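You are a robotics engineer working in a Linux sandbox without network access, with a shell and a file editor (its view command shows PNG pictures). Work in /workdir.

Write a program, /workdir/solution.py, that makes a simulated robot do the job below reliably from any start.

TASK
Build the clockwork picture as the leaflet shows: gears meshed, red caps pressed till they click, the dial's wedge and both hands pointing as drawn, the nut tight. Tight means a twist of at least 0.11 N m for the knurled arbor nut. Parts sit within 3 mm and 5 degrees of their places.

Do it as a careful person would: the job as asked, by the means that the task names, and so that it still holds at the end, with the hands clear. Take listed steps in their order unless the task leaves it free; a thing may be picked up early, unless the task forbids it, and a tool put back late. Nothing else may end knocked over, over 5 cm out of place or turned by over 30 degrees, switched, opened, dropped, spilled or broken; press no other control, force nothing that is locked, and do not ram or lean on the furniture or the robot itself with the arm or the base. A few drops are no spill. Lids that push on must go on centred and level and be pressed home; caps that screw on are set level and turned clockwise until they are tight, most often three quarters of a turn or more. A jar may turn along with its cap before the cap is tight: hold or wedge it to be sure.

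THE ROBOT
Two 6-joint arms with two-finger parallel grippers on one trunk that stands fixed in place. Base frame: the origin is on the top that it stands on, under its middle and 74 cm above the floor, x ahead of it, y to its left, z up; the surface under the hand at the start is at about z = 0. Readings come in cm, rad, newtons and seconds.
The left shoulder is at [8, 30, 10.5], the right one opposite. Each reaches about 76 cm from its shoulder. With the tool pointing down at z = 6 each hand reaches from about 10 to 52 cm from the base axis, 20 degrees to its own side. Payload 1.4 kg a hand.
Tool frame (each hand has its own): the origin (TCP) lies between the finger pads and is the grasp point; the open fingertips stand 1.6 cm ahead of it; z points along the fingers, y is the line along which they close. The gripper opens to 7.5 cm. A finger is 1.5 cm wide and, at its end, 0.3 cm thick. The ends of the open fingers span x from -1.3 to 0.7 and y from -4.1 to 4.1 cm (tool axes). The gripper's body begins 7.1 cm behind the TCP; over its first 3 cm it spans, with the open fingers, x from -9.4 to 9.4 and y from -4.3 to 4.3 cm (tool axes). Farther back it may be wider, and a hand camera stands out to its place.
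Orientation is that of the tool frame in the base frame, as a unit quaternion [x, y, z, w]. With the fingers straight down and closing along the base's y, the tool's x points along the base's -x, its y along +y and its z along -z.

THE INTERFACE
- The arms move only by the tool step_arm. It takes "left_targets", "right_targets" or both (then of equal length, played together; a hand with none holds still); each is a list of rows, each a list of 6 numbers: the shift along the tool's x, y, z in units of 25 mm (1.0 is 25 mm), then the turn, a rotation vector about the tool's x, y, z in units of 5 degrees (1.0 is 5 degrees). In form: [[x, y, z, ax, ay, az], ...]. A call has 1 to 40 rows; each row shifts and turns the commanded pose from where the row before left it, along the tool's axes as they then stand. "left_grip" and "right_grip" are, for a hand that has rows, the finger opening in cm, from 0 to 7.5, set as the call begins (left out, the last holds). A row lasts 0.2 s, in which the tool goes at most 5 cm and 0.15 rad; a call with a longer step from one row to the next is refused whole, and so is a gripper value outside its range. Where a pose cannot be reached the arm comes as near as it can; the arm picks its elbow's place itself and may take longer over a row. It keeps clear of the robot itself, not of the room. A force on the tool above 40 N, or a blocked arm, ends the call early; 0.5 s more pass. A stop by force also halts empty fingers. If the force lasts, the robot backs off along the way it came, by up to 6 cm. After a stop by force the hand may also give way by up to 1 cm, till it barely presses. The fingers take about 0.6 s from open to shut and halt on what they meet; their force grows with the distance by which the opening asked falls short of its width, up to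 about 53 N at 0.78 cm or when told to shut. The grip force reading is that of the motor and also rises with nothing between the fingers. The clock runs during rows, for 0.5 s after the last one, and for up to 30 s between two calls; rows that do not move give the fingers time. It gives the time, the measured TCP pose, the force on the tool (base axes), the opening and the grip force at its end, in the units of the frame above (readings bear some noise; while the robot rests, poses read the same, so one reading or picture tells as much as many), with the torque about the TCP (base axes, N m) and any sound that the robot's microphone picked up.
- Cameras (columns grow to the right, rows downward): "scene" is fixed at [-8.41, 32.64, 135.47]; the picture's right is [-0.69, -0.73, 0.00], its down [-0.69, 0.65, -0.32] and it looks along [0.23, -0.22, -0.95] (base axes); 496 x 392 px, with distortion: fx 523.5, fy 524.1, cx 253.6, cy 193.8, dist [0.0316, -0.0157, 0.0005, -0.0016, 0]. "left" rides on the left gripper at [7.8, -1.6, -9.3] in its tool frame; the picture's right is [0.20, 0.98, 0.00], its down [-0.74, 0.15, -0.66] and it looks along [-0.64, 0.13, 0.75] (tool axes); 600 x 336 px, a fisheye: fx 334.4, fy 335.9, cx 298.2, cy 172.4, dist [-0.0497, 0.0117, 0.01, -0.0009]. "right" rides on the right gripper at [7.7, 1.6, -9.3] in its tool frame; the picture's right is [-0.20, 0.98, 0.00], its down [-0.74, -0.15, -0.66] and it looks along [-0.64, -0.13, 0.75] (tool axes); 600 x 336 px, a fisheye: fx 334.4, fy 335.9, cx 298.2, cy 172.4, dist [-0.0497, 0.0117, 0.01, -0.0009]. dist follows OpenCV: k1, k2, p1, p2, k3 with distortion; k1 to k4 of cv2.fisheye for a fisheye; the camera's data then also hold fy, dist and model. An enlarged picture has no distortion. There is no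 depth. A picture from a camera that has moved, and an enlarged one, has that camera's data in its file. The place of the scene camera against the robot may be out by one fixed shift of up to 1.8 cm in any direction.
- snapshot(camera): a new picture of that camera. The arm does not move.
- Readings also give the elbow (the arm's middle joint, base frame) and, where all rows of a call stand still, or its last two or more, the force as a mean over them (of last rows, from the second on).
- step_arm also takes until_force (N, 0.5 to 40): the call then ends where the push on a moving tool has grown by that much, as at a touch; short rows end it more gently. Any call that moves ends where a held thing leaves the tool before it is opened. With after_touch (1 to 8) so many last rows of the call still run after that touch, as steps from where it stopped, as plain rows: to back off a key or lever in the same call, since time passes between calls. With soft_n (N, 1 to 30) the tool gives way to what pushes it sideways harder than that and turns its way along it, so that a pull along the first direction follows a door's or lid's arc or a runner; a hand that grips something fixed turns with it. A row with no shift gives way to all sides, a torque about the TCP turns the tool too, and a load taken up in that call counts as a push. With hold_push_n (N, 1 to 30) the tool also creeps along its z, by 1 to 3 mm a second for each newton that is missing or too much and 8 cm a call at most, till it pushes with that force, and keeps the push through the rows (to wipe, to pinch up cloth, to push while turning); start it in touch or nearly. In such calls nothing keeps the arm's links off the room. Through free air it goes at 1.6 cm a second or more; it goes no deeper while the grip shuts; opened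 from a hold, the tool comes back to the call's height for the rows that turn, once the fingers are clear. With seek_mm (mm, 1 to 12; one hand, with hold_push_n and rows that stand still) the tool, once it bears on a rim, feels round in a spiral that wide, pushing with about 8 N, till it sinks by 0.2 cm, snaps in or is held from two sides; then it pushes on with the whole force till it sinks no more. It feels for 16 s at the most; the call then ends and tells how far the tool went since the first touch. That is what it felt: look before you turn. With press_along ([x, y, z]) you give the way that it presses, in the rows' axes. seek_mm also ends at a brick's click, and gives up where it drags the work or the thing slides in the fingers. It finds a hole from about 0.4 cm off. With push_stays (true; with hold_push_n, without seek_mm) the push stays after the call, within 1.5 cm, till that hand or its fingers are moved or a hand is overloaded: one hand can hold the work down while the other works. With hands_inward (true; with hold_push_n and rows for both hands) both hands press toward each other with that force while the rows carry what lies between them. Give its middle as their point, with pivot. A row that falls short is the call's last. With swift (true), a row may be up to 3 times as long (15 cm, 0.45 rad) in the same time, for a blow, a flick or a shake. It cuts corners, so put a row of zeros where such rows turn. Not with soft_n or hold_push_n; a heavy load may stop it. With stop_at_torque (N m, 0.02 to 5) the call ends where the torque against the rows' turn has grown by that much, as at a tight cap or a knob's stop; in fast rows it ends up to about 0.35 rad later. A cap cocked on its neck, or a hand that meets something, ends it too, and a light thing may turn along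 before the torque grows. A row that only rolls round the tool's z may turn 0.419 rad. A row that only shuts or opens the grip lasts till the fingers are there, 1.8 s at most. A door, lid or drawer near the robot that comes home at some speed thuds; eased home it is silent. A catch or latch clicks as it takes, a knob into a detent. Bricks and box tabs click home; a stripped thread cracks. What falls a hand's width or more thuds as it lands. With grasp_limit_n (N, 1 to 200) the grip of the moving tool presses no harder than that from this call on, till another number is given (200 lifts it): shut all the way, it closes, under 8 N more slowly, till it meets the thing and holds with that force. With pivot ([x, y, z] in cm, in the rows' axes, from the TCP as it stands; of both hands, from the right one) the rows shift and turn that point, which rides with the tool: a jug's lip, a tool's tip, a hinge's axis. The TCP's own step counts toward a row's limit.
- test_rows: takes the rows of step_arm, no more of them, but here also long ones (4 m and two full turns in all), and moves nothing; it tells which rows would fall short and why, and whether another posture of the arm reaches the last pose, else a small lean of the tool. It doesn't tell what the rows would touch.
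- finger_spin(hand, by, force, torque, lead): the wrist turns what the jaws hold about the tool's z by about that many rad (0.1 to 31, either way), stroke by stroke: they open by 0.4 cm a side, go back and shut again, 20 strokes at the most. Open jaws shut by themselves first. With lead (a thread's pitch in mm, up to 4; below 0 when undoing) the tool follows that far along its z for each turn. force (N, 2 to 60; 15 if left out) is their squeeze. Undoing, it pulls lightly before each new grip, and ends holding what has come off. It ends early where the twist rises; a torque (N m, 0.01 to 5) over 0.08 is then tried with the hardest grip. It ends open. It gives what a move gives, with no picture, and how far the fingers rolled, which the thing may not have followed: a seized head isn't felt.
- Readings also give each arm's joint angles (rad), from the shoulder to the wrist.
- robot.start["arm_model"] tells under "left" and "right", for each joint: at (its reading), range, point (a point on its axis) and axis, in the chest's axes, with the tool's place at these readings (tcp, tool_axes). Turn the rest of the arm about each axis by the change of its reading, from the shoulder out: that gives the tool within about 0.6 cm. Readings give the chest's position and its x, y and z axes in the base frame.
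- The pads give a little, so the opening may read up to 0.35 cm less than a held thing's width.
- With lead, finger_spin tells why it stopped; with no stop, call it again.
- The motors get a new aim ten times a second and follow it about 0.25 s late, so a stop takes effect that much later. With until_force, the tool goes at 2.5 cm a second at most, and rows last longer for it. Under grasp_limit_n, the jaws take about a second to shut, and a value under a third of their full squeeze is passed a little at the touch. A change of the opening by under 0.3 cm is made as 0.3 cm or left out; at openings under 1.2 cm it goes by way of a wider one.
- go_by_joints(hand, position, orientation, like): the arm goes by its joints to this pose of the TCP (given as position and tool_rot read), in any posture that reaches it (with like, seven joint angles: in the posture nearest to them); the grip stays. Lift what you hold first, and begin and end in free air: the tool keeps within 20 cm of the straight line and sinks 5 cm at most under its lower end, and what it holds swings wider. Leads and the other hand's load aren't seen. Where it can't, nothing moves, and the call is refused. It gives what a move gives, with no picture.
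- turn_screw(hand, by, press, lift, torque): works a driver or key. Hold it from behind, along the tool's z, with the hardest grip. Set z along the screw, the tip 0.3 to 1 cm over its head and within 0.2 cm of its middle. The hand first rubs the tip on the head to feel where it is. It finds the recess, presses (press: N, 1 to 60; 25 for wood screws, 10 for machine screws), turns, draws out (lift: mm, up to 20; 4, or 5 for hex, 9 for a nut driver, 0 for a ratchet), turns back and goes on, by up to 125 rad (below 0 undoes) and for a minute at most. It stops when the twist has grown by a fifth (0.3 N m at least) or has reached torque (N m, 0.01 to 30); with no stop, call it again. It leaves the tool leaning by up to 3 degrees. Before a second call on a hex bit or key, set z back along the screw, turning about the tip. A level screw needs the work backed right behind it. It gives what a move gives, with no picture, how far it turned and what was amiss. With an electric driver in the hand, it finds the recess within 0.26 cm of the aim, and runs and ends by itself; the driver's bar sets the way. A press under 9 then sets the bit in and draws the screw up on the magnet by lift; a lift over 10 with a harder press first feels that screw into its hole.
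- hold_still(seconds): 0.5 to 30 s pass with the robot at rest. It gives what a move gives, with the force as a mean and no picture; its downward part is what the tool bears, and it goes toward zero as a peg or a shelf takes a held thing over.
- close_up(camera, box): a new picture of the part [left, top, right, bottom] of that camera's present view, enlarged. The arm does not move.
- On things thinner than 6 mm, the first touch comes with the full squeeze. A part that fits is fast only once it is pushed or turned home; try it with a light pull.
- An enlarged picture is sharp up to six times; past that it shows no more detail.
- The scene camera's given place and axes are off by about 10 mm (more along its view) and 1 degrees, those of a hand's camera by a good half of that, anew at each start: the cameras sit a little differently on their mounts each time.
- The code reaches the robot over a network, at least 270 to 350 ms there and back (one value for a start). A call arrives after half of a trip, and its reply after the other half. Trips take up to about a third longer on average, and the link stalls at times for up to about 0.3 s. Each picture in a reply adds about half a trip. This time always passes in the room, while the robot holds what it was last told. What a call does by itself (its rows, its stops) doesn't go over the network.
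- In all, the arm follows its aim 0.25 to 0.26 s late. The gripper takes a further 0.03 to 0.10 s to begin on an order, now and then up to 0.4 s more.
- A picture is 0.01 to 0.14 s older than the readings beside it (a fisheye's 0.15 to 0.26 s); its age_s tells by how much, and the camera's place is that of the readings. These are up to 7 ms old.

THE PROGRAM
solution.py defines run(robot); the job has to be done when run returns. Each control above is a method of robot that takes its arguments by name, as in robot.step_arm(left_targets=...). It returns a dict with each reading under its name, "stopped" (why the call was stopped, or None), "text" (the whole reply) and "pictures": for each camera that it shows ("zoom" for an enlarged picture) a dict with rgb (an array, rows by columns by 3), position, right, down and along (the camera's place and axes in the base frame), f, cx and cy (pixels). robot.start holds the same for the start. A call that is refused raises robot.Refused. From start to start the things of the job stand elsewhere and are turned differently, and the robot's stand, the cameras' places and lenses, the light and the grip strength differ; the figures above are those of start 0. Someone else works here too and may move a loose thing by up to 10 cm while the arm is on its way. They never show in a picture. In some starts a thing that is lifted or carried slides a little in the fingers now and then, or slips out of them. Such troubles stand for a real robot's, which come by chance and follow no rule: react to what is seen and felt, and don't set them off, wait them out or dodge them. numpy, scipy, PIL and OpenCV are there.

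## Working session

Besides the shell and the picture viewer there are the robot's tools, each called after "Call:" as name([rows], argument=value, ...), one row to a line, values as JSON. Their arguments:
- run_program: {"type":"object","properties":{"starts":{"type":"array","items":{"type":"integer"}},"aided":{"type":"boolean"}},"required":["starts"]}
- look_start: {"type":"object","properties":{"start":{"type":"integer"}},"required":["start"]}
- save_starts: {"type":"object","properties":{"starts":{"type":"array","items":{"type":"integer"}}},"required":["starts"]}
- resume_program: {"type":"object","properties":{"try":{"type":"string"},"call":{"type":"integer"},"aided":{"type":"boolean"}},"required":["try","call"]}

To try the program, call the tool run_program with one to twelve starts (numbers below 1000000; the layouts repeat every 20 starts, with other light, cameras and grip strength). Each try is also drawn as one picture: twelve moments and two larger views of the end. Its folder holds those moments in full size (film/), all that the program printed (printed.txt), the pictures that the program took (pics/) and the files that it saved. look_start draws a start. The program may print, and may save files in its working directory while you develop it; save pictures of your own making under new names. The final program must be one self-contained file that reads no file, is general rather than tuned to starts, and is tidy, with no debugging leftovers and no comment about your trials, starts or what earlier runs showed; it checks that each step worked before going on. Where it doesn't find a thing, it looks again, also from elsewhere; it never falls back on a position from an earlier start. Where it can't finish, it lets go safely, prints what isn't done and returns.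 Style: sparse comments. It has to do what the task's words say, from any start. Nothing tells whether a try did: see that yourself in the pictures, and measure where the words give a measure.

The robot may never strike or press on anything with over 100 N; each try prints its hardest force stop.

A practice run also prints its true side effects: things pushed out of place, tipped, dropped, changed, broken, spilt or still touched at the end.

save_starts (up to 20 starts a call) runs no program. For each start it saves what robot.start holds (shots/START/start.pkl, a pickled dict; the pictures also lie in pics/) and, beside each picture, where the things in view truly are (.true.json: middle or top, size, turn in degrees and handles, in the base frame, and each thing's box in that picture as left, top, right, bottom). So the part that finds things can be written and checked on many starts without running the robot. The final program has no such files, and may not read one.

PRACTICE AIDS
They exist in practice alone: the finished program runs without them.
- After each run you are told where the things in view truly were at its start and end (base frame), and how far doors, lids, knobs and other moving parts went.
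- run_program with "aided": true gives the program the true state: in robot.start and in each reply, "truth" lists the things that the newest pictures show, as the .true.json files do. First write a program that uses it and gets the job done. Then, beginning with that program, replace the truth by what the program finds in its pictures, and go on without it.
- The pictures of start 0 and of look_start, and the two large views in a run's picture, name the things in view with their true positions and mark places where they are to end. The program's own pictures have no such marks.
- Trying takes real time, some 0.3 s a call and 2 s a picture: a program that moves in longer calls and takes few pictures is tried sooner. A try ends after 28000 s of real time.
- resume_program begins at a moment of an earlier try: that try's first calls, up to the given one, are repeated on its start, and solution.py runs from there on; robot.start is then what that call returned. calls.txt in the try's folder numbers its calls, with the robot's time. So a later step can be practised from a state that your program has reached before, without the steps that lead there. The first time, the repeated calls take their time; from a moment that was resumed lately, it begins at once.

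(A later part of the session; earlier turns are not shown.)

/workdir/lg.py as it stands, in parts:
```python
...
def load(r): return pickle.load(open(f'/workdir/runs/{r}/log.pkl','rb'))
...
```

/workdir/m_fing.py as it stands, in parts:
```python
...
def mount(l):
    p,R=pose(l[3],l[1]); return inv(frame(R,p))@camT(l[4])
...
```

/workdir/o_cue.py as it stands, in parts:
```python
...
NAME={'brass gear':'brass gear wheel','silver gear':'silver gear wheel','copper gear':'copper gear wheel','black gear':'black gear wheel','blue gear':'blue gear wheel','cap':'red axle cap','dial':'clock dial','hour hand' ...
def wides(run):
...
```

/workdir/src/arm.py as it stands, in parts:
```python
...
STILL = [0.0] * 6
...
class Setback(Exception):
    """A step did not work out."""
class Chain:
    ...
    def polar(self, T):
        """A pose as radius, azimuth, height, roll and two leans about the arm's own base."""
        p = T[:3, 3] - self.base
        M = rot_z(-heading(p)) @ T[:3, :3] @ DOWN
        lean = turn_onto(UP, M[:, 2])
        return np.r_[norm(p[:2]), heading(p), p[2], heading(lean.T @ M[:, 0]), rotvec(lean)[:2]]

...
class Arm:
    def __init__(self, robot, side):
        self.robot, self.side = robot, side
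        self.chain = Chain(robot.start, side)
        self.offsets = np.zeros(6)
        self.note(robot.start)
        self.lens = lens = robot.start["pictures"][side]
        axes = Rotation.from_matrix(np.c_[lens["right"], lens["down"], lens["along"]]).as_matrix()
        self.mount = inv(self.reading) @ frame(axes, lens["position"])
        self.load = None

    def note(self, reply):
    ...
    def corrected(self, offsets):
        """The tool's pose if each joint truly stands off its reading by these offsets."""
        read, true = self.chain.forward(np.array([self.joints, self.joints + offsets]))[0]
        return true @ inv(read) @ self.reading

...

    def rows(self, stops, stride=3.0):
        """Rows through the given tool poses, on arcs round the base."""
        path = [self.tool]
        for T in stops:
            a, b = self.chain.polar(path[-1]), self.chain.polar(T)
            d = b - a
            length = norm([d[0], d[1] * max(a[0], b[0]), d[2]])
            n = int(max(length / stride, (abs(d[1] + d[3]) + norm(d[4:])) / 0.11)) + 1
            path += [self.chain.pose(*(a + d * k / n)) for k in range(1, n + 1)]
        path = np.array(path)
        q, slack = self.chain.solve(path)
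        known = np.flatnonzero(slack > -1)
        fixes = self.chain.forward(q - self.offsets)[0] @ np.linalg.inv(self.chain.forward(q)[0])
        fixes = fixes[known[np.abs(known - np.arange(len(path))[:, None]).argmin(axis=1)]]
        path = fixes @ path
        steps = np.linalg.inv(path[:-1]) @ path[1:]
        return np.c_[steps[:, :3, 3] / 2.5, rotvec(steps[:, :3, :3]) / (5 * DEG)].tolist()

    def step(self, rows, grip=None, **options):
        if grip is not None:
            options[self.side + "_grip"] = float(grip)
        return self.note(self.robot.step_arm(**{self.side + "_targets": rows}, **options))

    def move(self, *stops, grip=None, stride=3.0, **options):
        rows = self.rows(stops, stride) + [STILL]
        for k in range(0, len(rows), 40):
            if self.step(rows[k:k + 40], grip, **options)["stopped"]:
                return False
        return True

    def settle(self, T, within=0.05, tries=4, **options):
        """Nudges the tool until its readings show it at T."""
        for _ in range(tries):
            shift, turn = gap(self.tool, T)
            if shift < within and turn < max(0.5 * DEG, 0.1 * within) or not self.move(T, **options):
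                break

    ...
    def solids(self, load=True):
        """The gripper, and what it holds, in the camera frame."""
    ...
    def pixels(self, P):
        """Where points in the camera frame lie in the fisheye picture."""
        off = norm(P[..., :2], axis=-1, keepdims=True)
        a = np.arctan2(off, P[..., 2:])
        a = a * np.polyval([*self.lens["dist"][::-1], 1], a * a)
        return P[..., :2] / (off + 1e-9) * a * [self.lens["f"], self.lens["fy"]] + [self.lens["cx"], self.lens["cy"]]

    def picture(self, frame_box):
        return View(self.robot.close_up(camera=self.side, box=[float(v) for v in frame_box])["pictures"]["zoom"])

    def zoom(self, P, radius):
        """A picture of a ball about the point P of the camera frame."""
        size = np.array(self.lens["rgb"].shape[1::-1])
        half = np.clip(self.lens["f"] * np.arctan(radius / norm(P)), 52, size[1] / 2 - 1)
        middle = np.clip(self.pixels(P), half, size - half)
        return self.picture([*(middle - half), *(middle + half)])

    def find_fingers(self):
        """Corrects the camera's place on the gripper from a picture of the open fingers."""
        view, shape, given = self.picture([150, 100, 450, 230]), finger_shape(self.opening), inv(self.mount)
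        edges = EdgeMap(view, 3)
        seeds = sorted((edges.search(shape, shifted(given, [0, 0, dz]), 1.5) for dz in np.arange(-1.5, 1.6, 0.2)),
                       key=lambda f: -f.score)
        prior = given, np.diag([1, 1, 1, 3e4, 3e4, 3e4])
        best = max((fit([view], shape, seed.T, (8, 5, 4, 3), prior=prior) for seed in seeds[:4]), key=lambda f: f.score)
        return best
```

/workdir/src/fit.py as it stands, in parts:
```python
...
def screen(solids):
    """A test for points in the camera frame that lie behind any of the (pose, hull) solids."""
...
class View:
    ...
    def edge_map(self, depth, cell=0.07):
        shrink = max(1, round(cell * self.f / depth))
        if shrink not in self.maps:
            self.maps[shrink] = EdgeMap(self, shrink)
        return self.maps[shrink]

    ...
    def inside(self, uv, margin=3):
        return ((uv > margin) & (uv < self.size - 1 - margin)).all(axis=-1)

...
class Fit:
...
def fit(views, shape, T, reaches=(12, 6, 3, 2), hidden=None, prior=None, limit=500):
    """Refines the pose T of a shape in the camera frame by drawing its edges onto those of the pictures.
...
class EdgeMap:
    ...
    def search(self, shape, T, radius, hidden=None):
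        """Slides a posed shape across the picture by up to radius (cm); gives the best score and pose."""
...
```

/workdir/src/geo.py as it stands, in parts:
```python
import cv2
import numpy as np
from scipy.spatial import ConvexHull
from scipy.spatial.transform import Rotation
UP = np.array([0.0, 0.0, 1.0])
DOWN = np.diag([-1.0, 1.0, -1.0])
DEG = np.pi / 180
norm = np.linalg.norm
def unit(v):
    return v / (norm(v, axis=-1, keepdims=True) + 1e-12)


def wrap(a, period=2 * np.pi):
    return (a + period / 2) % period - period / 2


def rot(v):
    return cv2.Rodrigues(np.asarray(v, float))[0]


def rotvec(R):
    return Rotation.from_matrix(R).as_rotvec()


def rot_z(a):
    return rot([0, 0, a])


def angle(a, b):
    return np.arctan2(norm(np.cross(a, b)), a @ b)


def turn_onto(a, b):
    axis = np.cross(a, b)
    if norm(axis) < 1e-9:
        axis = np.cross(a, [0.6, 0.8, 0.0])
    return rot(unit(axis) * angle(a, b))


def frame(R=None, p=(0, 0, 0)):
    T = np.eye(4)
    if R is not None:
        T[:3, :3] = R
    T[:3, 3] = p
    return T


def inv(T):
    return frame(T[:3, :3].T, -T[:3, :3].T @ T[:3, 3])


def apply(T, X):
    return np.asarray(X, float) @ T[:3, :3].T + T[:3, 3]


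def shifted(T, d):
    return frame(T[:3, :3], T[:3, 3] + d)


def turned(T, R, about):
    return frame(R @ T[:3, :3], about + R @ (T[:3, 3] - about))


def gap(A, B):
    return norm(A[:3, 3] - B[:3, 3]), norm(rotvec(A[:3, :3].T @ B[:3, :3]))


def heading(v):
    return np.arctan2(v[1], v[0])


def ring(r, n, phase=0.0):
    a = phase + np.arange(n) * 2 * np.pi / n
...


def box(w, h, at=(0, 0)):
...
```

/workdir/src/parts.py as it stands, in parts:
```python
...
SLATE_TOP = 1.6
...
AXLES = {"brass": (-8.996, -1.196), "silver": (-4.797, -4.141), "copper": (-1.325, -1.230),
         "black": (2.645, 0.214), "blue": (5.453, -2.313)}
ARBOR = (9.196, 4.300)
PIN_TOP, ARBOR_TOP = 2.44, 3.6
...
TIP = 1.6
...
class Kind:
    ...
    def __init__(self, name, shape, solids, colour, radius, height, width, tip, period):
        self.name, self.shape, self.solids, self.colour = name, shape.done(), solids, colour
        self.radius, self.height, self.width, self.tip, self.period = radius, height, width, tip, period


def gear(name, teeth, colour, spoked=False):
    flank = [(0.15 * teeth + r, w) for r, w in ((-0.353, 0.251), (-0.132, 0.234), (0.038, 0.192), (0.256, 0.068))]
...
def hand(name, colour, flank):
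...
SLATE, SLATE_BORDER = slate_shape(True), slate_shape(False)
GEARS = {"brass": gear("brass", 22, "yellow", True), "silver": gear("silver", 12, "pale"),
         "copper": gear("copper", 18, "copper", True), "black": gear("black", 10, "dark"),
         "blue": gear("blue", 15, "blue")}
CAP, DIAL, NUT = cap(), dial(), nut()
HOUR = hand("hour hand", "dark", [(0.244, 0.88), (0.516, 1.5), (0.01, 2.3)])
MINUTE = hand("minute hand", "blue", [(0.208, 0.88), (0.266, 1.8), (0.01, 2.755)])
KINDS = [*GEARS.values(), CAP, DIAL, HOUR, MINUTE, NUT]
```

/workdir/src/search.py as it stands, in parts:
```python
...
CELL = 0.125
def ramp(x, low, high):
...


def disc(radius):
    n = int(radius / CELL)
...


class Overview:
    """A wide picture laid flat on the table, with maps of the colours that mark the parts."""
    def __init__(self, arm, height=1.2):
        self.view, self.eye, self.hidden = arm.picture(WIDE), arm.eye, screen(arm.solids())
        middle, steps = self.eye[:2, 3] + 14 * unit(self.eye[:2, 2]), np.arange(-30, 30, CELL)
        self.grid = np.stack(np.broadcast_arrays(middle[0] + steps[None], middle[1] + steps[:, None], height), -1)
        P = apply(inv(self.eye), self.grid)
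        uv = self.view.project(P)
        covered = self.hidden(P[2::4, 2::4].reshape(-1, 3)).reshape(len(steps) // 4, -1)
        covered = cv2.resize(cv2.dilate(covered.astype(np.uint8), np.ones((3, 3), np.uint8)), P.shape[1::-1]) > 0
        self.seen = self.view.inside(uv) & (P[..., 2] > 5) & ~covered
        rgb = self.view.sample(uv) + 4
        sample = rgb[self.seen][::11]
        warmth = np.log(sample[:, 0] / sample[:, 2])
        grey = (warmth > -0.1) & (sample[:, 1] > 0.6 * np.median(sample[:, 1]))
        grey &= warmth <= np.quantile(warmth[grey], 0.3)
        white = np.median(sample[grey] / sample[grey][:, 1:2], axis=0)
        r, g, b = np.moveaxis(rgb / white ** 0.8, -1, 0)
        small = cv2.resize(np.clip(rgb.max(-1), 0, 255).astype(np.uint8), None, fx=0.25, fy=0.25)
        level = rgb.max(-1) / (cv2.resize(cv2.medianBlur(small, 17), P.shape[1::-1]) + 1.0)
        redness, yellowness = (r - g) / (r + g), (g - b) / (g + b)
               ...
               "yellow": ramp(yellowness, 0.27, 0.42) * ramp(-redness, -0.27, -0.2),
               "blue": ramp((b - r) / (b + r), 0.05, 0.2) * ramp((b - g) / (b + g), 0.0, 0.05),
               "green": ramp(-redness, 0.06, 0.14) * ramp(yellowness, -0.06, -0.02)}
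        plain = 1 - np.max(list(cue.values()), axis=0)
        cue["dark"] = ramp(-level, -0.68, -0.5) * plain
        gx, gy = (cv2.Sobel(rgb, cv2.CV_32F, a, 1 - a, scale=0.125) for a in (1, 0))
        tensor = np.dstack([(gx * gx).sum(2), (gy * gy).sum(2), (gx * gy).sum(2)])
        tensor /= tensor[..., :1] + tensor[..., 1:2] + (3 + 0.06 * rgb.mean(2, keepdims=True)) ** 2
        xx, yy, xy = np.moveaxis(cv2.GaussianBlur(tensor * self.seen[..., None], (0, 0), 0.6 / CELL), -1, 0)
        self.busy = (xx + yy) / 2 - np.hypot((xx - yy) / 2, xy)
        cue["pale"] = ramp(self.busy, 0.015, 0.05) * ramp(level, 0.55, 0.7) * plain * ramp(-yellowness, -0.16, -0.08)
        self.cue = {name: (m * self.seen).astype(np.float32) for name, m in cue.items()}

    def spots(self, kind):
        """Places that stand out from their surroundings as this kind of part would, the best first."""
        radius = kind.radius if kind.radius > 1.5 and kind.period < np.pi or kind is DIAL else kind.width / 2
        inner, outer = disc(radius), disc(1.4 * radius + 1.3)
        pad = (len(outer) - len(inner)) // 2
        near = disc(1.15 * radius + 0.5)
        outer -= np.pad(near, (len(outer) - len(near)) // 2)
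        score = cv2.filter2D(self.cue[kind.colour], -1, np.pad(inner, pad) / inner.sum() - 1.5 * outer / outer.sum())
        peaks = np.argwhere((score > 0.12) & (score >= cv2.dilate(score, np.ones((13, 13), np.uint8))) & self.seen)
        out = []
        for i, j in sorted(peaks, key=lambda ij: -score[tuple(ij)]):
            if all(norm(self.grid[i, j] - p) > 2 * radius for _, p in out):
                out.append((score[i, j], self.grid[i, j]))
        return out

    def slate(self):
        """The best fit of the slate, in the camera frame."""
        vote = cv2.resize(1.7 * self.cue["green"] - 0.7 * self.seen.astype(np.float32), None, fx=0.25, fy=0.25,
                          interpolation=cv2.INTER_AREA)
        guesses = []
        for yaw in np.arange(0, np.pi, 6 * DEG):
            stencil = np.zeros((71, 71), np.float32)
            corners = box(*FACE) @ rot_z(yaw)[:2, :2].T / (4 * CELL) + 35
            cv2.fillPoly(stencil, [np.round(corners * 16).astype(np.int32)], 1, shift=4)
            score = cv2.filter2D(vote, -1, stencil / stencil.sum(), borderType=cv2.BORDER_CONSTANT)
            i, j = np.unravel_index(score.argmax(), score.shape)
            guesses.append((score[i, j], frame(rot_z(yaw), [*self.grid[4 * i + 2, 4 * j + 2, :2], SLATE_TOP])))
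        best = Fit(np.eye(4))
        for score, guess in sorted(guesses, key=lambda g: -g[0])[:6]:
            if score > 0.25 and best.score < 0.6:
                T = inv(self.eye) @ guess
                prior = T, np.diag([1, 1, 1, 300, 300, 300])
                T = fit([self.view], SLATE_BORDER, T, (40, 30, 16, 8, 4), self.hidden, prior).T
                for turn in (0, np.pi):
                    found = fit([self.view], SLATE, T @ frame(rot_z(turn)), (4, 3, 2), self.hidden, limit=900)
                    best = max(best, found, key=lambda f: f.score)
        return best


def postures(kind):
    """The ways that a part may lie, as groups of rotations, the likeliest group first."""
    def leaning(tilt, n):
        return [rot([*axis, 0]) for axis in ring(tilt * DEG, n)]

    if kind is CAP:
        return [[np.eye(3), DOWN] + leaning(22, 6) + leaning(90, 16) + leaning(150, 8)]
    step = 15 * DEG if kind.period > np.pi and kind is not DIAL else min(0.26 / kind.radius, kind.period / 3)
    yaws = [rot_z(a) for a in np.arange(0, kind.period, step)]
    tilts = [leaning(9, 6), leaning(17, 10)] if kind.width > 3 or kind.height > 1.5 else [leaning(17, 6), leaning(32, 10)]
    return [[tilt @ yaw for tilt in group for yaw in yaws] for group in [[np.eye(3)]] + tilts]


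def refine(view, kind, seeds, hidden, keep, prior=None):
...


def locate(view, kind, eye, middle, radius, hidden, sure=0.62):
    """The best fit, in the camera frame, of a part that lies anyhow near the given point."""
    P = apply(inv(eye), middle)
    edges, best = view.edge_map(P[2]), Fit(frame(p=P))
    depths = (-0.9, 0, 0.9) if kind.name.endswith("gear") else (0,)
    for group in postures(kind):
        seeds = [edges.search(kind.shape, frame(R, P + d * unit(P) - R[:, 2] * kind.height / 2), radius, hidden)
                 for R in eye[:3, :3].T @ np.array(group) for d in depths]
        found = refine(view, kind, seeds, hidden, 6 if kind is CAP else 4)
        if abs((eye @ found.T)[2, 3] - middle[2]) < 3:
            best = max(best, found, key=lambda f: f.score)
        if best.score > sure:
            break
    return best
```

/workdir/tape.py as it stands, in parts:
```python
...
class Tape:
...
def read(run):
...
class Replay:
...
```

```bash
cd /workdir && python - <<'EOF'
s=open('src/search.py').read()
s=s.replace("""        xx, yy, xy = np.moveaxis(cv2.GaussianBlur(tensor""","""        self.edgy = tensor[..., 0] + tensor[..., 1] > 0.35
        xx, yy, xy = np.moveaxis(cv2.GaussianBlur(tensor""")
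s=s.replace("        self.busy = (xx + yy)","        busy = (xx + yy)").replace("ramp(self.busy,","ramp(busy,")
s=s.replace("""        self.seen = self.view.inside(uv) & (P[..., 2] > 5) & ~covered
""","""        self.seen = self.view.inside(uv) & (P[..., 2] > 5) & ~covered
        self.near = self.seen & arm.sees(P) & (norm(P, axis=-1) < 40)
""")
old=s[s.index("    def spots(self"):s.index("    def slate(self")]
new='''    def spots(self, kind, colour, least):
        """Places that stand out from their surroundings as this kind of part would, the best first."""
        radius = kind.radius if kind.large else kind.width / 2
        inner, near, outer = disc(radius), disc(1.15 * radius + 0.5), disc(1.4 * radius + 1.3)
        outer -= np.pad(near, (len(outer) - len(near)) // 2)
        inner = np.pad(inner, (len(outer) - len(inner)) // 2)
        score = cv2.filter2D(self.cue[colour], -1, inner / inner.sum() - 1.5 * outer / outer.sum())
        peaks = np.argwhere((score > least) & (score >= cv2.dilate(score, np.ones((13, 13), np.uint8))) & self.near)
        out = []
        for i, j in sorted(peaks, key=lambda ij: -score[tuple(ij)]):
            if all(norm(self.grid[i, j] - p) > 2 * radius for p in out):
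                out.append(self.grid[i, j])
        return out

    def floor(self):
        """For each square centimetre in view: how far the surface round it is plain, or -1 if it is cloth."""
        cloth = cv2.blur(self.cue["yellow"] + self.cue["blue"], (9, 9)) > 0.4
        room = cv2.distanceTransform((self.seen & ~self.edgy & ~cloth).astype(np.uint8), cv2.DIST_L2, 3) * CELL
        whole = cv2.distanceTransform(self.seen.astype(np.uint8), cv2.DIST_L2, 3) * CELL > 2
        room, take = np.where(cloth, -1, room)[::4, ::4], (self.near & whole)[::4, ::4]
        return dict(zip(map(tuple, self.grid[::4, ::4][take, :2].round().astype(int).tolist()), room[take]))

'''
s=s.replace(old,new)
s=s.replace("if kind.width > 3 or kind.height > 1.5 else","if kind.large else")
s=s.replace('''(-0.9, 0, 0.9) if kind.name.endswith("gear") else (0,)''','''(-0.9, 0, 0.9) if kind.large and kind is not DIAL else (0,)''')
s+='''

def track(view, kind, T, radius, hidden, prior=None):
    """The best fit of a part that lies nearly at the pose T of the camera frame."""
    edges = view.edge_map(T[2, 3])
    seeds = [edges.search(kind.shape, shifted(T, d * unit(T[:3, 3])), radius, hidden) for d in (-0.3, 0, 0.3)]
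    return max(refine(view, kind, seeds, hidden, 1, prior), refine(view, kind, [Fit(T)], hidden, 1, prior),
               key=lambda f: f.score)
'''
open('src/search.py','w').write(s)
s=open('src/parts.py').read()
s=s.replace("""self.period = radius, height, width, tip, period
""","""self.period = radius, height, width, tip, period
        self.large = width > 3 or height > 1.5
        self.pointed = period > np.pi
""")
open('src/parts.py','w').write(s)
s=open('src/arm.py').read()
s=s.replace('''    def picture(self, frame_box):''','''    def sees(self, P, margin=12):
        uv = self.pixels(P)
        return ((uv > margin) & (uv < np.array(self.lens["rgb"].shape[1::-1]) - margin)).all(-1)

    def picture(self, frame_box):''')
s=s.replace('''        best = max((fit([view], shape, seed.T, (8, 5, 4, 3), prior=prior) for seed in seeds[:4]), key=lambda f: f.score)
        return best
''','''        best = max((fit([view], shape, seed.T, (8, 5, 4, 3), prior=prior) for seed in seeds[:4]), key=lambda f: f.score)
        log("fingers", best.score, (inv(best.T) - self.mount)[:3, 3])
        if best.score > 0.65:
            self.mount = inv(best.T)
        return best.score > 0.65
''')
s=s.replace('''        return self.note(self.robot.step_arm(**{self.side + "_targets": rows}, **options))
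''','''        self.note(self.robot.step_arm(**{self.side + "_targets": rows}, **options))
        log("   step", self.side, len(rows), self.tool[:3, 3], "F", self.force, self.opening, self.reply["stopped"] or "", extra(self.reply))
        return self.reply
''')
s=s.replace('''    def rows(self, stops''','''    def raised(self, T, height):
        """The pose T at another height, leaning outward as far as the joints need."""
        radius, azimuth, _, roll, lean_x, lean_y = self.chain.polar(T)
        poses = np.array([self.chain.pose(radius + max(0, 15 - radius) * min(1, k / 4), azimuth, height, roll,
                                          lean_x * (1 - k / 16), lean_y - 3 * k * DEG) for k in range(16)])
        return poses[np.minimum(self.slack(poses), 0.04).argmax()]

    def travel(self, *stops, height, **options):
        """Goes up to the height, across, and down through the stops."""
        up = [self.raised(self.tool, height)] if self.tool[2, 3] < height - 0.3 else []
        return self.move(*up, self.raised(stops[0], max(height, stops[0][2, 3])), *stops, **options)

    def rows(self, stops''')
open('src/arm.py','w').write(s)
g=open('src/geo.py').read()
g=g.replace("import cv2\n","import cv2\nfrom devlog import log, extra\n",1)
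open('src/geo.py','w').write(g)
EOF
cat > src/devlog.py <<'EOF'
import numpy as np, time
robot=None
def fmt(a):
    if isinstance(a,(float,np.floating)): return f'{a:.2f}'
    if isinstance(a,np.ndarray): return '['+' '.join(f'{v:.2f}' for v in a.ravel())+']'
    return str(a)
def log(*a): print(robot.n if robot else '',*map(fmt,a))
def extra(r):
    return ' | '.join(l for l in r['text'].split('\n') if not l.startswith(('time:','left_','right_','chest','left joints','right joints','truth')))[:400]
EOF
cat > src/bench.py <<'EOF'
from search import *

GOOD = 0.55
CARRY_HEIGHT, EMPTY_HEIGHT = 8.6, 10.5
SLATE_BOX = [110, 10, 490, 250]


class Part:
    def __init__(self, kind, pose):
        self.kind, self.pose = kind, pose
        self.in_hand = None

    @property
    def middle(self):
        return apply(self.pose, [0, 0, self.kind.height / 2])

    @property
    def tilt(self):
        return angle(self.pose[:3, 2], UP)


class Bench:
    """What is known of the table: the slate, the loose parts, the fitted parts and the free places."""

    def __init__(self, robot):
        self.left, self.right = self.arms = Arm(robot, "left"), Arm(robot, "right")
        self.slate = None
        self.loose, self.fitted, self.floor = [], [], {}
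        self.doubt = np.diag([(1.3 * DEG) ** 2] * 12 + [0.0] * 3)

    def learn(self, arm, seen):
        """A Kalman step on the joints' offsets and the slate's place, from the slate as a camera sees it."""
        found = arm.eye @ seen
        if self.slate is None or gap(found, self.slate)[0] > 1.5 or gap(found, self.slate)[1] > 8 * DEG:
            self.slate = frame(rot_z(heading(found[:3, 0])), [*found[:2, 3], SLATE_TOP])
            self.doubt[12:, 12:] += np.diag([9, 9, 0.02])
        self.doubt += np.diag([(0.05 * DEG) ** 2] * 12 + [1e-3, 1e-3, 1e-6])
        state = np.r_[self.left.offsets, self.right.offsets, self.slate[:2, 3], heading(self.slate[:3, 0])]
        first = 6 * self.arms.index(arm)

        def miss(x):
            sighted = frame(rot_z(x[14]), [*x[12:14], SLATE_TOP]) @ inv(arm.mount @ seen)
            modelled = arm.corrected(x[first:first + 6])
            return np.r_[sighted[:3, 3] - modelled[:3, 3], rotvec(sighted[:3, :3] @ modelled[:3, :3].T)]

        error = miss(state)
        J = np.array([miss(state + step) - error for step in 1e-4 * np.eye(15)]).T / 1e-4
        gain = self.doubt @ J.T @ np.linalg.inv(J @ self.doubt @ J.T + np.diag([0.2] * 3 + [0.5 * DEG] * 3) ** 2)
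        state -= gain @ error
        self.doubt -= gain @ J @ self.doubt
        log("learn", arm.side, error[:3], error[3:] / DEG, "->", miss(state)[:3], miss(state)[3:] / DEG, state[first:first + 6] / DEG, state[12:14], state[14] / DEG)
        self.slate = frame(rot_z(state[14]), [*state[12:14], SLATE_TOP])
        for each, offsets in zip(self.arms, (state[:6], state[6:12])):
            each.offsets, each.tool = offsets, each.corrected(offsets)

    def cover(self, arm, slate=None, but=None, load=True):
        """What stands in the camera's way."""
        to_camera = inv(arm.eye)
        slate = to_camera @ self.slate if slate is None else slate
        poses = [(slate @ p.pose, p) for p in self.fitted] + [(to_camera @ p.pose, p) for p in self.loose]
        return screen(arm.solids(load) + [(T, piece) for T, p in poses if p is not but and norm(T[:3, 3]) < 35
                                          for piece in p.kind.solids])

    def sight(self, arm, last=None):
        """The slate's pose as this arm's camera has it from where it is."""
        view = arm.picture(SLATE_BOX)
        T = inv(arm.eye) @ (self.slate if last is None else last)
        hidden = self.cover(arm, T)
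        found = fit([view], SLATE, T, (5, 3, 2, 2), hidden, limit=900)
        if last is None or found.score < 0.7:
            seeds = [view.edge_map(T[2, 3]).search(SLATE, shifted(T, [0, 0, d]), 2, hidden) for d in (-0.5, 0, 0.5)]
            for seed in sorted(seeds, key=lambda f: -f.score)[:2]:
                other = fit([view], SLATE, seed.T, (9, 6, 4, 3, 2, 2), self.cover(arm, seed.T), limit=900)
                found = max(found, other, key=lambda f: f.score)
        log("sight", found.score, found.count, gap(found.T, T)[0])
        if found.score < GOOD or found.count < 40:
            found = Overview(arm).slate()
            log("sight wide", found.score, found.count)
            if found.score < 0.5 or found.count < 40:
                raise Setback("the slate is not where it was")
            last = None
        if last is None:
            self.learn(arm, found.T)
        return arm.eye @ found.T

    def stand_back(self, arm, height=13.0):
        way = 1 if arm is self.left else -1
        if abs(arm.chain.polar(arm.tool)[1] - way * 0.5) > 0.1 or arm.tool[2, 3] < height - 1:
            arm.travel(arm.chain.pose(22, way * 0.5, height), height=EMPTY_HEIGHT)

    def make_way(self, arm):
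        self.stand_back(self.right if arm is self.left else self.left)

    def find_slate(self, arm):
        """Looks at the slate from several sides, which also shows how the arm's joints are out."""
        way, sightings = 1 if arm is self.left else -1, 0
        self.make_way(arm)
        for radius, azimuth, height, roll in ((24, -45, 16, 0), (29, -25, 12, -70), (27, -62, 12, 45),
                                              (22, -65, 16, 0), (22, -20, 16, 0), (22, 15, 16, 0)):
            arm.travel(arm.chain.pose(radius, way * azimuth * DEG, height, way * roll * DEG), height=EMPTY_HEIGHT,
                       grip=0 if arm.measured else 7.5)
            if not arm.measured:
                arm.measured = arm.find_fingers()
                arm.grip(0)
            picture = Overview(arm)
            found = picture.slate()
            log("slate", found.score, found.count)
            if arm.measured and found.score > 0.5 and found.count > 120:
                self.learn(arm, found.T)
                sightings += 1
            if sightings == 3:
                return
        if not sightings:
            raise Setback("the slate was not found")

    def on_slate(self, points, margin=0.0):
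        return (np.abs(apply(inv(self.slate), points)[..., :2]) < np.array([13.5, 8.5]) + margin).all(-1)

    def everything(self):
        return self.loose + [Part(p.kind, self.slate @ p.pose) for p in self.fitted]

    def missing(self, kind):
        return sum(p.kind is kind for p in self.loose + self.fitted) < (len(AXLES) if kind is CAP else 1)

    def remember(self, kind, pose):
        part = Part(kind, pose)
        self.loose = [p for p in self.loose
                      if p.kind is not kind or kind is CAP and norm(p.middle - part.middle) > 1.5] + [part]
        return part

    def is_fitted(self, part):
        return any(p.kind is part.kind and norm(apply(self.slate, p.middle) - part.middle) < 1.2 for p in self.fitted)

    def scan(self, arm, kinds, thorough, tried):
        """Takes a wide picture and looks closely at each place where one of these parts may lie."""
        picture = Overview(arm)
        self.floor.update(picture.floor())
        eye = picture.eye[:3, 3]
        for kind in kinds:
            least = 0.25 if thorough else 0.4 if kind.large else 0.55
            spots = picture.spots(kind, kind.colour, least)[:8 if kind is CAP else 4]
            if thorough and kind.colour != "pale":
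                spots += picture.spots(kind, "pale", 0.4)[:3]
            for spot in spots:
                if self.on_slate(spot, -0.5):
                    spot = eye + (spot - eye) * (eye[2] - 2.5) / (eye[2] - spot[2])
                known = any(norm((p.middle - spot)[:2]) < (p.kind.radius if p.kind.large and not (
                    kind is CAP and self.on_slate(spot)) else 1.3) for p in self.everything())
                if known or not (self.missing(kind) or kind is CAP) or min(
                        norm(spot - a.chain.base) for a in self.arms) > 54 or self.on_slate(spot) and not thorough:
                    continue
                if sum(k is kind and norm(p - spot) < 1.5 for k, p in tried) > thorough:
                    continue
                view = picture.view if kind.large else arm.zoom(apply(inv(arm.eye), spot), kind.radius + 1)
                found = locate(view, kind, picture.eye, spot, 1.5 if kind.large else 0.8, picture.hidden)
                part = Part(kind, picture.eye @ found.T)
                log("scan", kind.name, spot, found.score, found.count, part.pose[:3, 3], part.tilt / DEG)
                if found.score > GOOD and found.count > 35 and not self.is_fitted(part):
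                    self.remember(kind, part.pose)
                elif not picture.hidden(apply(inv(picture.eye), spot + ring(kind.radius, 6) @ np.eye(2, 3))).any():
                    tried.append((kind, spot))

    def survey(self, arm, kinds, roll=90, shift=0, thorough=False):
        way, tried = 1 if arm is self.left else -1, []
        self.make_way(arm)
        for azimuth in np.arange(-55, 70, 28) + shift:
            arm.travel(arm.chain.pose(28 if roll else 24, way * azimuth * DEG, 14, way * roll * DEG),
                       height=EMPTY_HEIGHT, grip=0)
            self.scan(arm, kinds, thorough, tried)
            if thorough and any(p.kind in kinds for p in self.loose):
                return

    def hunt(self, kind, near=None):
        """Finds a loose part of this kind: round the place where it was last, then all over the table."""
        def found():
            return [p for p in self.loose if p.kind is kind]

        arms = self.arms if kind in GEARS.values() else self.arms[::-1]
        if near is not None:
            arm = min(self.arms, key=lambda a: norm(near - a.chain.base))
            radius, azimuth, tried = norm((near - arm.chain.base)[:2]), heading(near - arm.chain.base), []
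            self.make_way(arm)
            for side in (-1, 1, 0):
                if not found():
                    at = np.clip(radius, 20, 31) if side else np.clip(radius - 7, 16, 25)
                    arm.travel(arm.chain.pose(at, azimuth - side * 9 / at, 14, side * 80 * DEG), height=EMPTY_HEIGHT,
                               grip=0)
                    self.scan(arm, [kind], True, tried)
        for roll, shift in ((90, 12), (0, -5), (-90, 30)):
            for arm in arms:
                if not found():
                    self.survey(arm, [kind], roll, shift, True)
        if not found():
            raise Setback(f"no loose {kind.name} was found")
EOF
sed -i 's/        self.load = None/        self.load, self.measured = None, False/' src/arm.py
cat > src/plan.py <<'EOF'
from bench import *

NO_WAY = 1000.0


class Planner:
    """Rates tool poses by reach and by room, and picks grasps and places from many candidates."""

    def __init__(self, bench):
        self.bench = bench

    def posts(self, but):
        """Everything to keep clear of, as upright cylinders: x, y, radius, top."""
        bench, out = self.bench, [(0, 0, 8, 60)]
        for part in bench.everything():
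            kind, top = part.kind, part.middle[2] + part.kind.height / 2
            if kind.pointed and not kind.large:
                out += [(*apply(part.pose, [0, y, 0])[:2], 0.5, apply(part.pose, [0, y, 0.2])[2])
                        for y in (1.4, kind.radius - 0.4)]
            if part is not but:
                out.append((*part.middle[:2], kind.width / 2, top))
                if kind.large:
                    out.append((*part.middle[:2], kind.radius, part.pose[2, 3] + 0.6))
        out += [(*apply(bench.slate, [*at, 0])[:2], 0.4, SLATE_TOP + top)
                for at, top in [(at, PIN_TOP) for at in AXLES.values()] + [(ARBOR, ARBOR_TOP)]
                if but is None or norm(apply(bench.slate, [*at, 0])[:2] - but.middle[:2]) > 0.6]
        parts = np.array(out)
        cloth = np.array([at for at, room in bench.floor.items() if room < 0 and at[0] % 2 + at[1] % 2 == 0] + [(0, 0)])
        cloth = cloth[(norm(cloth[:, None] - parts[:, :2], axis=2) > parts[:, 2] + 2).all(1)]
        depth = (norm(cloth[:, None] - cloth, axis=2) < 3).sum(1)
        return np.vstack([parts, np.c_[cloth, np.ones(len(cloth)), 0.6 * depth][depth > 4]])

    def rate(self, arm, T, opening, lift, but=None):
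        """The cost of having the tool at each of the poses T and lift cm behind them."""
        slack = np.minimum(arm.slack(T), arm.slack(T @ frame(p=(0, 0, -lift))))
        camera = norm((T @ arm.mount)[:, :2, 3] - arm.chain.base[:2], axis=1)
        cost = 12 * ramp(-slack, -0.2, 0) ** 2 + 8 * np.maximum(0, 11.5 - camera)
        cost[(slack < 0.025) | (camera < 8) | (norm(T[:, :2, 3] - arm.chain.base[:2], axis=1) < 10.5)] = NO_WAY
        live = np.flatnonzero(cost < NO_WAY)
        y = opening / 2
        fingers = [(x, s * (y + out), z) for z, back, thick in ((TIP, -0.57, 0.3), (0.3, -1.4, 0.55), (-1, -2.2, 0.8))
                   for x in (0.55, 0, back) for s in (-1, 1) for out in (0, thick)]
        body = [(x, s * 4.3, z) for x in (-9.4, -4, 3, 9.4) for s in (-1, 0, 1) for z in (-7.1, -10.5)]
        body += [(x, s * (y + 3.3), -7) for x in (-7, 0.5) for s in (-1, 1)] + [(-4.2, s * (y + 1), -4) for s in (-1, 1)]
        X = np.einsum("nij,kj->nki", T[live, :3, :3], np.array(fingers + body)) + T[live, None, :3, 3]
        wanted = np.r_[np.full(len(fingers), 0.35), np.full(len(body), 1.5)]
        room = np.where(self.bench.on_slate(X, 0.3), X[..., 2] - SLATE_TOP, 9)
        room[:, :len(fingers)] += 0.2
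        room[:, len(fingers):] = np.minimum(room, X[..., 2] - 0.6)[:, len(fingers):]
        for x0, y0, radius, top in self.posts(but):
            if len(live) and norm(T[live, :2, 3] - [x0, y0], axis=1).min() < radius + 16:
                room = np.minimum(room, np.maximum(np.hypot(X[..., 0] - x0, X[..., 1] - y0) - radius,
                                                   X[..., 2] - top + 0.2))
        back = np.maximum(apply(self.bench.slate, box(27, 17) @ np.eye(2, 3))[:, 0].max(), T[live, 0, 3]) + 3
        behind = (X[..., 0] - back[:, None] - 0.33 * X[..., 2]).max(1, initial=0)
        cost[live] += 40 * np.maximum(1 - room / wanted, 0).max(1) + 3 * behind
        return cost

    def grasps(self, part):
        """Ways to take a part, as tool poses in its frame, with their costs."""
        kind, up = part.kind, part.pose[2, :3]
        poses, costs = [], []
        for turn in np.arange(0, 360, 30 if kind is NUT else 10) * DEG:
            for lean in np.arange(-180, 180, 10) * DEG if kind is CAP else np.arange(-30, 31, 10) * DEG:
                R = rot_z(turn) @ rot([0, lean, 0]) @ DOWN
                slope, steep = abs(R[:, 1] @ up), -R[:, 2] @ up
                if steep < np.cos(42 * DEG) or part.tilt > 45 * DEG and slope > 0.13:
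                    continue
                if part.tilt > 45 * DEG:
                    middle = np.array([0, 0, 0.6])
                    depth = (height_over_ground(kind, up, middle) - 0.25 - 0.57 * abs(R[:, 0] @ up)) / steep
                elif abs(lean) < 31 * DEG:
                    sink = 0 if kind.large else max(0, 1.1 * slope - 0.1)
                    middle, depth = np.array([0, 0, kind.tip + sink + 0.57 * abs(np.sin(lean)) + 0.3 * np.cos(lean)]), 0.3
                else:
                    continue
                poses.append(frame(R, middle + (min(depth, 0.6) - TIP) * R[:, 2]))
                costs.append(abs(lean) / DEG + (10 if kind.large else 60) * slope + 8 * np.arccos(min(steep, 1)))
        return np.array(poses), np.array(costs)

    def seatings(self, arm, kind, seats, hold):
        """The cost of each grasp in hold at each of the seats."""
        T = (self.bench.slate @ seats[None] @ hold[:, None]).reshape(-1, 4, 4)
        target = Part(kind, self.bench.slate @ seats[0])
        lift = (ARBOR_TOP if norm(seats[0, :2, 3] - ARBOR) < 1 else PIN_TOP) + 0.5 - seats[0, 2, 3]
        roll = wrap(np.arctan2(-T[:, 0, 1], T[:, 1, 1]) - heading(target.middle - arm.chain.base))
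        cost = self.rate(arm, T, kind.width + 0.8, lift, target) + 2 * np.abs(roll)
        return cost.reshape(len(hold), len(seats))

    def choose(self, part, seats):
        """The arm and the grasp for a part, and whether they can take it straight to its seat."""
        poses, base = self.grasps(part)
        lean = np.arccos(np.clip(-poses[:, 2, 2], -1, 1))
        straight = np.flatnonzero(lean < (1 if part.kind is NUT else 11) * DEG)
        options = []
        for arm in self.bench.arms:
            if norm(part.middle - arm.chain.base) > 58:
                continue
            T = part.pose @ poses
            roll = wrap(np.arctan2(-T[:, 0, 1], T[:, 1, 1]) - heading(part.middle - arm.chain.base))
            cost = base + self.rate(arm, T, opening_for(part.kind), 1.8, part) + np.abs(roll)
            options.append((cost.min() + 60, arm, poses[cost.argmin()], False))
            usable = straight[cost[straight] < NO_WAY]
            if len(usable):
                usable = usable[np.argsort(cost[usable])[:60 if part.kind.pointed else 5]]
                total = cost[usable] + self.seatings(arm, part.kind, seats, poses[usable]).min(1)
                options.append((total.min(), arm, poses[usable[total.argmin()]], True))
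        cost, arm, hold, direct = min(options, key=lambda o: o[0], default=(NO_WAY, None, None, False))
        log("choose", part.kind.name, [(round(o[0]), o[1].side[0], o[3]) for o in options])
        if cost >= NO_WAY:
            raise Setback(f"the {part.kind.name} is out of reach")
        return arm, hold, direct

    def halfway(self, arm, part, seats):
        """A tool pose that sets the held part down where, and as, it is better to take."""
        bench, kind = self.bench, part.kind
        seat = bench.slate @ seats[0]
        finisher = min(bench.arms, key=lambda a: norm(seat[:3, 3] - a.chain.base))
        need = (kind.radius if kind.large or kind.pointed else 1.2) + 0.8
        spots = np.array([(*at, 0.0) for at, room in bench.floor.items() if room > need]).reshape(-1, 3)
        posts = self.posts(None)
        clear = (norm(spots[:, None, :2] - posts[:, :2], axis=2) - posts[:, 2]).min(1, initial=9)
        keep = (clear > need + 0.5) & (bench.on_slate(spots, -need) | ~bench.on_slate(spots, need + 1.5))
        spots, clear = spots[keep], clear[keep]
        spots[bench.on_slate(spots), 2] = SLATE_TOP
        mine, theirs = (norm((spots - a.chain.base)[:, :2], axis=1) for a in (arm, finisher))
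        slant = angle(part.in_hand[:3, 2], -UP)
        upright = slant < 72 * DEG
        penalty = 0.7 * np.maximum(0, 9 - clear) + 0.05 * norm(spots - part.middle, axis=1)
        if slant > 35 * DEG:
            penalty += 1.5 * np.abs(mine - 23)
        else:
            penalty += 2 * (np.maximum(0, np.maximum(mine, theirs) - 34) + np.maximum(0, 20 - np.minimum(mine, theirs)))
        chosen = []
        for k in np.argsort(penalty):
            if len(chosen) < 8 and all(norm(spots[k] - spots[other]) > 3.5 for other in chosen):
                chosen.append(k)
        level = turn_onto(part.in_hand[:3, 2], -UP).T if slant < 35 * DEG else None
        leans = [level] if level is not None else [rot([0, a, 0]).T for a in np.arange(-40, 41, 5) * DEG]
        poses, costs = [], []
        for k in chosen:
            outward = heading(spots[k] - arm.chain.base)
            for lean in leans:
                for roll in np.arange(-110, 111, 10) * DEG:
                    R = rot_z(outward + roll) @ DOWN @ lean.T
                    rest = R @ part.in_hand[:3, :3]
                    tilt = angle(rest[:, 2], UP) / DEG
                    if tilt < 33:
                        cost = 0.3 * tilt + 3 * kind.pointed * abs(wrap(heading(rest[:, 0]) - heading(seat[:3, 0])))
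                    elif abs(tilt - 90) < 22:
                        cost = 80 + 0.3 * abs(tilt - 90) + 40 * abs(np.cos(heading(rest[:, 2]) - outward))
                    elif tilt > 170:
                        cost = 200
                    else:
                        continue
                    origin = spots[k] + UP * height_over_ground(kind, rest[2], np.zeros(3))
                    poses.append(frame(rest, origin) @ inv(part.in_hand))
                    costs.append(cost + penalty[k] + 0.5 * abs(roll))
        if poses:
            costs = costs + self.rate(arm, np.array(poses), kind.width + 1, 2.0)
            log("halfway", slant / DEG, upright, len(spots), costs.min(), arm.chain.polar(poses[costs.argmin()]))
            if costs.min() < NO_WAY:
                return poses[costs.argmin()]
        raise Setback(f"there is no free place for the {kind.name}")


def height_over_ground(kind, up, point):
    """How high a point of a part is over the part's lowest point, with up given in the part's frame."""
    rims = [(0.8, 0), (0.8, 1.1), (0.5, 1.32), (0, 1.4)] if kind is CAP else [(kind.width / 2, 0)]
    return point @ up - min(z * up[2] - r * np.hypot(*up[:2]) for r, z in rims)


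def opening_for(kind):
    return min(7.5, kind.width + (1.7 if kind.large else 1.2))
EOF
cat > src/job.py <<'EOF'
from plan import *


class Dropped(Setback):
    """The part is no longer in the hand."""


class Job:
    def __init__(self, robot):
        self.robot = robot
        self.bench = Bench(robot)
        self.planner = Planner(self.bench)
        self.last_seen = {}

    def look_at(self, arm, part, afresh):
        """Measures a loose part again; it may have been moved."""
        bench, kind, eye = self.bench, part.kind, arm.eye
        view = arm.zoom(apply(inv(eye), part.middle), kind.radius + (1.5 if afresh else 0.6))
        hidden = screen(arm.solids())
        found = track(view, kind, inv(eye) @ part.pose, 1.5 if afresh else 0.5, hidden)
        if found.score < 0.7 or afresh and kind is CAP:
            found = max(found, locate(view, kind, eye, part.middle, 2 if afresh else 1, hidden, 0.7), key=lambda f: f.score)
        seen = Part(kind, eye @ found.T)
        log("look", kind.name, found.score, found.count, seen.middle, seen.middle - part.middle, seen.tilt / DEG)
        bench.loose.remove(part)
        self.last_seen[kind] = part.middle
        if found.score < GOOD or found.count < 35 or bench.is_fitted(seen):
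            raise Setback(f"the {kind.name} is not where it was")
        return bench.remember(kind, like(kind, seen.pose, part.pose))

    def pick(self, part, seats):
        kind = part.kind
        arm, hold, direct = self.planner.choose(part, seats)
        for _ in range(4):
            self.bench.make_way(arm)
            over = part.pose @ hold @ frame(p=(0, 0, -4.0))
            arm.travel(arm.raised(over, over[2, 3]), height=EMPTY_HEIGHT, grip=opening_for(kind))
            before, part = part, self.look_at(arm, part, True)
            other, hold, direct = self.planner.choose(part, seats)
            if other is arm and gap(arm.tool, part.pose @ hold)[1] < 30 * DEG and norm(part.middle - before.middle) < 2:
                break
            arm = other
        else:
            raise Setback(f"no grasp on the {kind.name} was settled")
        near = part.pose @ hold @ frame(p=(0, 0, -1.7))
        arm.move(near @ frame(p=(0, 0, -0.5)), near, stride=1.5)
        before, part = part, self.look_at(arm, part, False)
        if gap(part.pose, before.pose)[0] > 0.8 or angle(part.pose[:3, 2], before.pose[:3, 2]) > 10 * DEG:
            raise Setback(f"the {kind.name} has moved")
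        grasp = part.pose @ hold
        arm.move(grasp @ frame(p=(0, 0, -1.2)), grasp, stride=0.5)
        arm.settle(grasp, 0.07, 3)
        log("grasp miss", apply(inv(grasp), arm.tool[:3, 3]), gap(grasp, arm.tool)[1] / DEG)
        part.in_hand = centred(inv(arm.tool) @ part.pose)
        arm.grip(0)
        self.bench.loose.remove(part)
        arm.load = part
        self.check_grip(arm)
        arm.move(arm.tool @ frame(p=(0, 0, -1.8)), stride=0.8)
        self.check_load(arm)
        return arm, direct

    def check_grip(self, arm):
        part = arm.load
        part.pose = arm.tool @ part.in_hand
        if arm.opening < min(part.kind.width, 1.6) - 0.9:
            arm.load, self.last_seen[part.kind] = None, part.middle
            raise Dropped(f"the {part.kind.name} left the fingers")

    def check_load(self, arm):
        """Measures how the part sits in the fingers."""
        self.check_grip(arm)
        part, hidden = arm.load, screen(arm.solids(False))
        kind, T = part.kind, inv(arm.mount) @ part.in_hand
        view = arm.zoom(apply(T, [0, 0, kind.height / 2]), kind.radius + 0.4)
        found = track(view, kind, T, 0.6, hidden)
        if found.score < 0.65:
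            edges = view.edge_map(T[2, 3])
            seeds = [edges.search(kind.shape, turned(shifted(T, d * unit(T[:3, 3])), rot(a * DEG * arm.mount[1, :3]),
                                                     apply(T, [0, 0, kind.tip + 0.4])) @ frame(rot_z(b * DEG)), 1, hidden)
                     for a in (-24, -16, -8, 0, 8, 16, 24) for b in (-8, 0, 8) for d in (-0.5, 0, 0.5)]
            found = max(found, refine(view, kind, seeds, hidden, 5), key=lambda f: f.score)
        now = like(kind, arm.mount @ found.T, part.in_hand)
        log("load", kind.name, found.score, found.count, now[:3, 3], "d", (now - part.in_hand)[:3, 3], rotvec(now[:3, :3] @ part.in_hand[:3, :3].T) / DEG, "axis", now[:2, 2] / DEG)
        if found.score < 0.45:
            raise Setback(f"the {kind.name} is not seen in the fingers")
        part.in_hand, part.pose = now, arm.tool @ now

    def carry(self, arm, *stops):
        for _ in range(3):
            arrived = arm.travel(*stops, height=CARRY_HEIGHT)
            self.check_grip(arm)
            if arrived:
                return
        raise Setback("the arm is blocked")

    def let_go(self, arm, lift):
        part = arm.load
        part.pose, arm.load = arm.tool @ part.in_hand, None
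        arm.grip(min(7.5, part.kind.width + 1.0))
        away = shifted(arm.tool, UP * lift)
        arm.move(shifted(arm.tool, UP * 1.2), arm.raised(away, away[2, 3]), stride=1.0)
        return part

    def set_down(self, arm, seats):
        """Sets the held part on a free place, to be taken again."""
        part, there = arm.load, None
        for _ in range(4):
            T = self.planner.halfway(arm, part, seats)
            if there is not None and norm(T[:2, 3] - there[:2, 3]) < 1.5:
                break
            there = T
            self.carry(arm, arm.raised(T, CARRY_HEIGHT))
            self.bench.floor.update(Overview(arm).floor())
        self.check_load(arm)
        self.carry(arm, shifted(T, UP * 2.5), shifted(T, UP * 1.2))
        arm.move(shifted(T, UP * -0.4), stride=0.2, until_force=8)
        self.check_grip(arm)
        self.let_go(arm, 2.5)
        up = part.pose[:3, 2]
        rest = UP if part.tilt < 45 * DEG else -UP if part.tilt > 135 * DEG else unit(up * [1, 1, 0])
        self.bench.remember(part.kind, turned(part.pose, turn_onto(up, rest), part.middle))

    def off_seat(self, arm, slate, seat):
        """The held part's pose in the frame of its seat."""
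        off = inv(slate @ seat) @ arm.tool @ arm.load.in_hand
        log("off", off[:3, 3], rotvec(off[:3, :3]) / DEG)
        return off

    def line_up(self, arm, seats, top):
        """Brings the held part over its pin; gives the slate's pose and the seat that suits the arm."""
        bench, part = self.bench, arm.load
        costs = self.planner.seatings(arm, part.kind, seats, inv(part.in_hand)[None])[0]
        if costs.min() >= NO_WAY:
            raise Setback(f"the {part.kind.name} cannot be seated as it is held")
        seat, slate = seats[costs.argmin()], None
        rise = top - seat[2, 3]
        over = bench.slate @ shifted(seat, UP * (rise + 1.0)) @ inv(part.in_hand)
        self.carry(arm, arm.raised(over, over[2, 3]))
        for _ in range(6):
            slate = bench.sight(arm, slate)
            self.check_load(arm)
            off = self.off_seat(arm, slate, seat)
            close = norm(off[:2, 3]) < 0.12 and off[2, 3] < rise + 0.6 and norm(rotvec(off[:3, :3])) < 1.5 * DEG
            target = slate @ shifted(seat, UP * (rise + 0.3)) @ inv(part.in_hand)
            if norm(off[:2, 3]) > 1:
                self.carry(arm, shifted(target, UP * 0.5))
            arm.settle(target, 0.03, 4 if close else 2)
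            self.check_grip(arm)
            if close:
                return slate, seat
        raise Setback(f"the {part.kind.name} does not line up")

    def slide_on(self, arm, seats, top):
        slate, seat = self.line_up(arm, seats, top)
        part = arm.load
        self.off_seat(arm, slate, seat)
        arm.move(shifted(arm.tool, -slate[:3, 2] * (self.off_seat(arm, slate, seat)[2, 3] + 0.1)), stride=0.25, until_force=14)
        self.off_seat(arm, slate, seat)
        slate = self.bench.sight(arm, slate)
        self.check_load(arm)
        off = self.off_seat(arm, slate, seat)
        if off[2, 3] > 0.15 or part.kind is CAP:
            down = (-slate[:3, 2] @ arm.tool[:3, :3]).tolist()
            arm.step([STILL] * 10, hold_push_n=28 if part.kind is CAP else 10, seek_mm=2, press_along=down)
            slate = self.bench.sight(arm, slate)
            self.check_load(arm)
            off = self.off_seat(arm, slate, seat)
        return slate, seat

    def screw_on(self, arm, seats, top):
        slate, seat = self.line_up(arm, seats, top)
        arm.move(shifted(arm.tool, -slate[:3, 2] * 0.6), stride=0.15, until_force=6)
        arm.step([STILL] * 8, hold_push_n=5)
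        self.off_seat(arm, slate, seat)
        for _ in range(4):
            arm.note(self.robot.finger_spin(hand=arm.side, by=12, force=25, torque=0.16, lead=0.8))
            log("spin", arm.tool[:3, 3], arm.force, arm.opening, arm.reply["stopped"], extra(arm.reply))
            slate = self.bench.sight(arm, slate)
            arm.load.in_hand = inv(arm.tool) @ slate @ shifted(seat, UP * self.off_seat(arm, slate, seat)[2, 3])
            found = locate(arm.zoom(apply(inv(arm.mount), arm.load.in_hand[:3, 3]), 1.8), NUT, arm.eye,
                           apply(arm.tool @ arm.load.in_hand, [0, 0, 0.6]), 0.6, screen(arm.solids(False)))
            arm.load.in_hand = arm.mount @ found.T
            log("nut", found.score)
            self.off_seat(arm, slate, seat)
        return slate, seat

    def inspect(self, arm, part, slate, seat):
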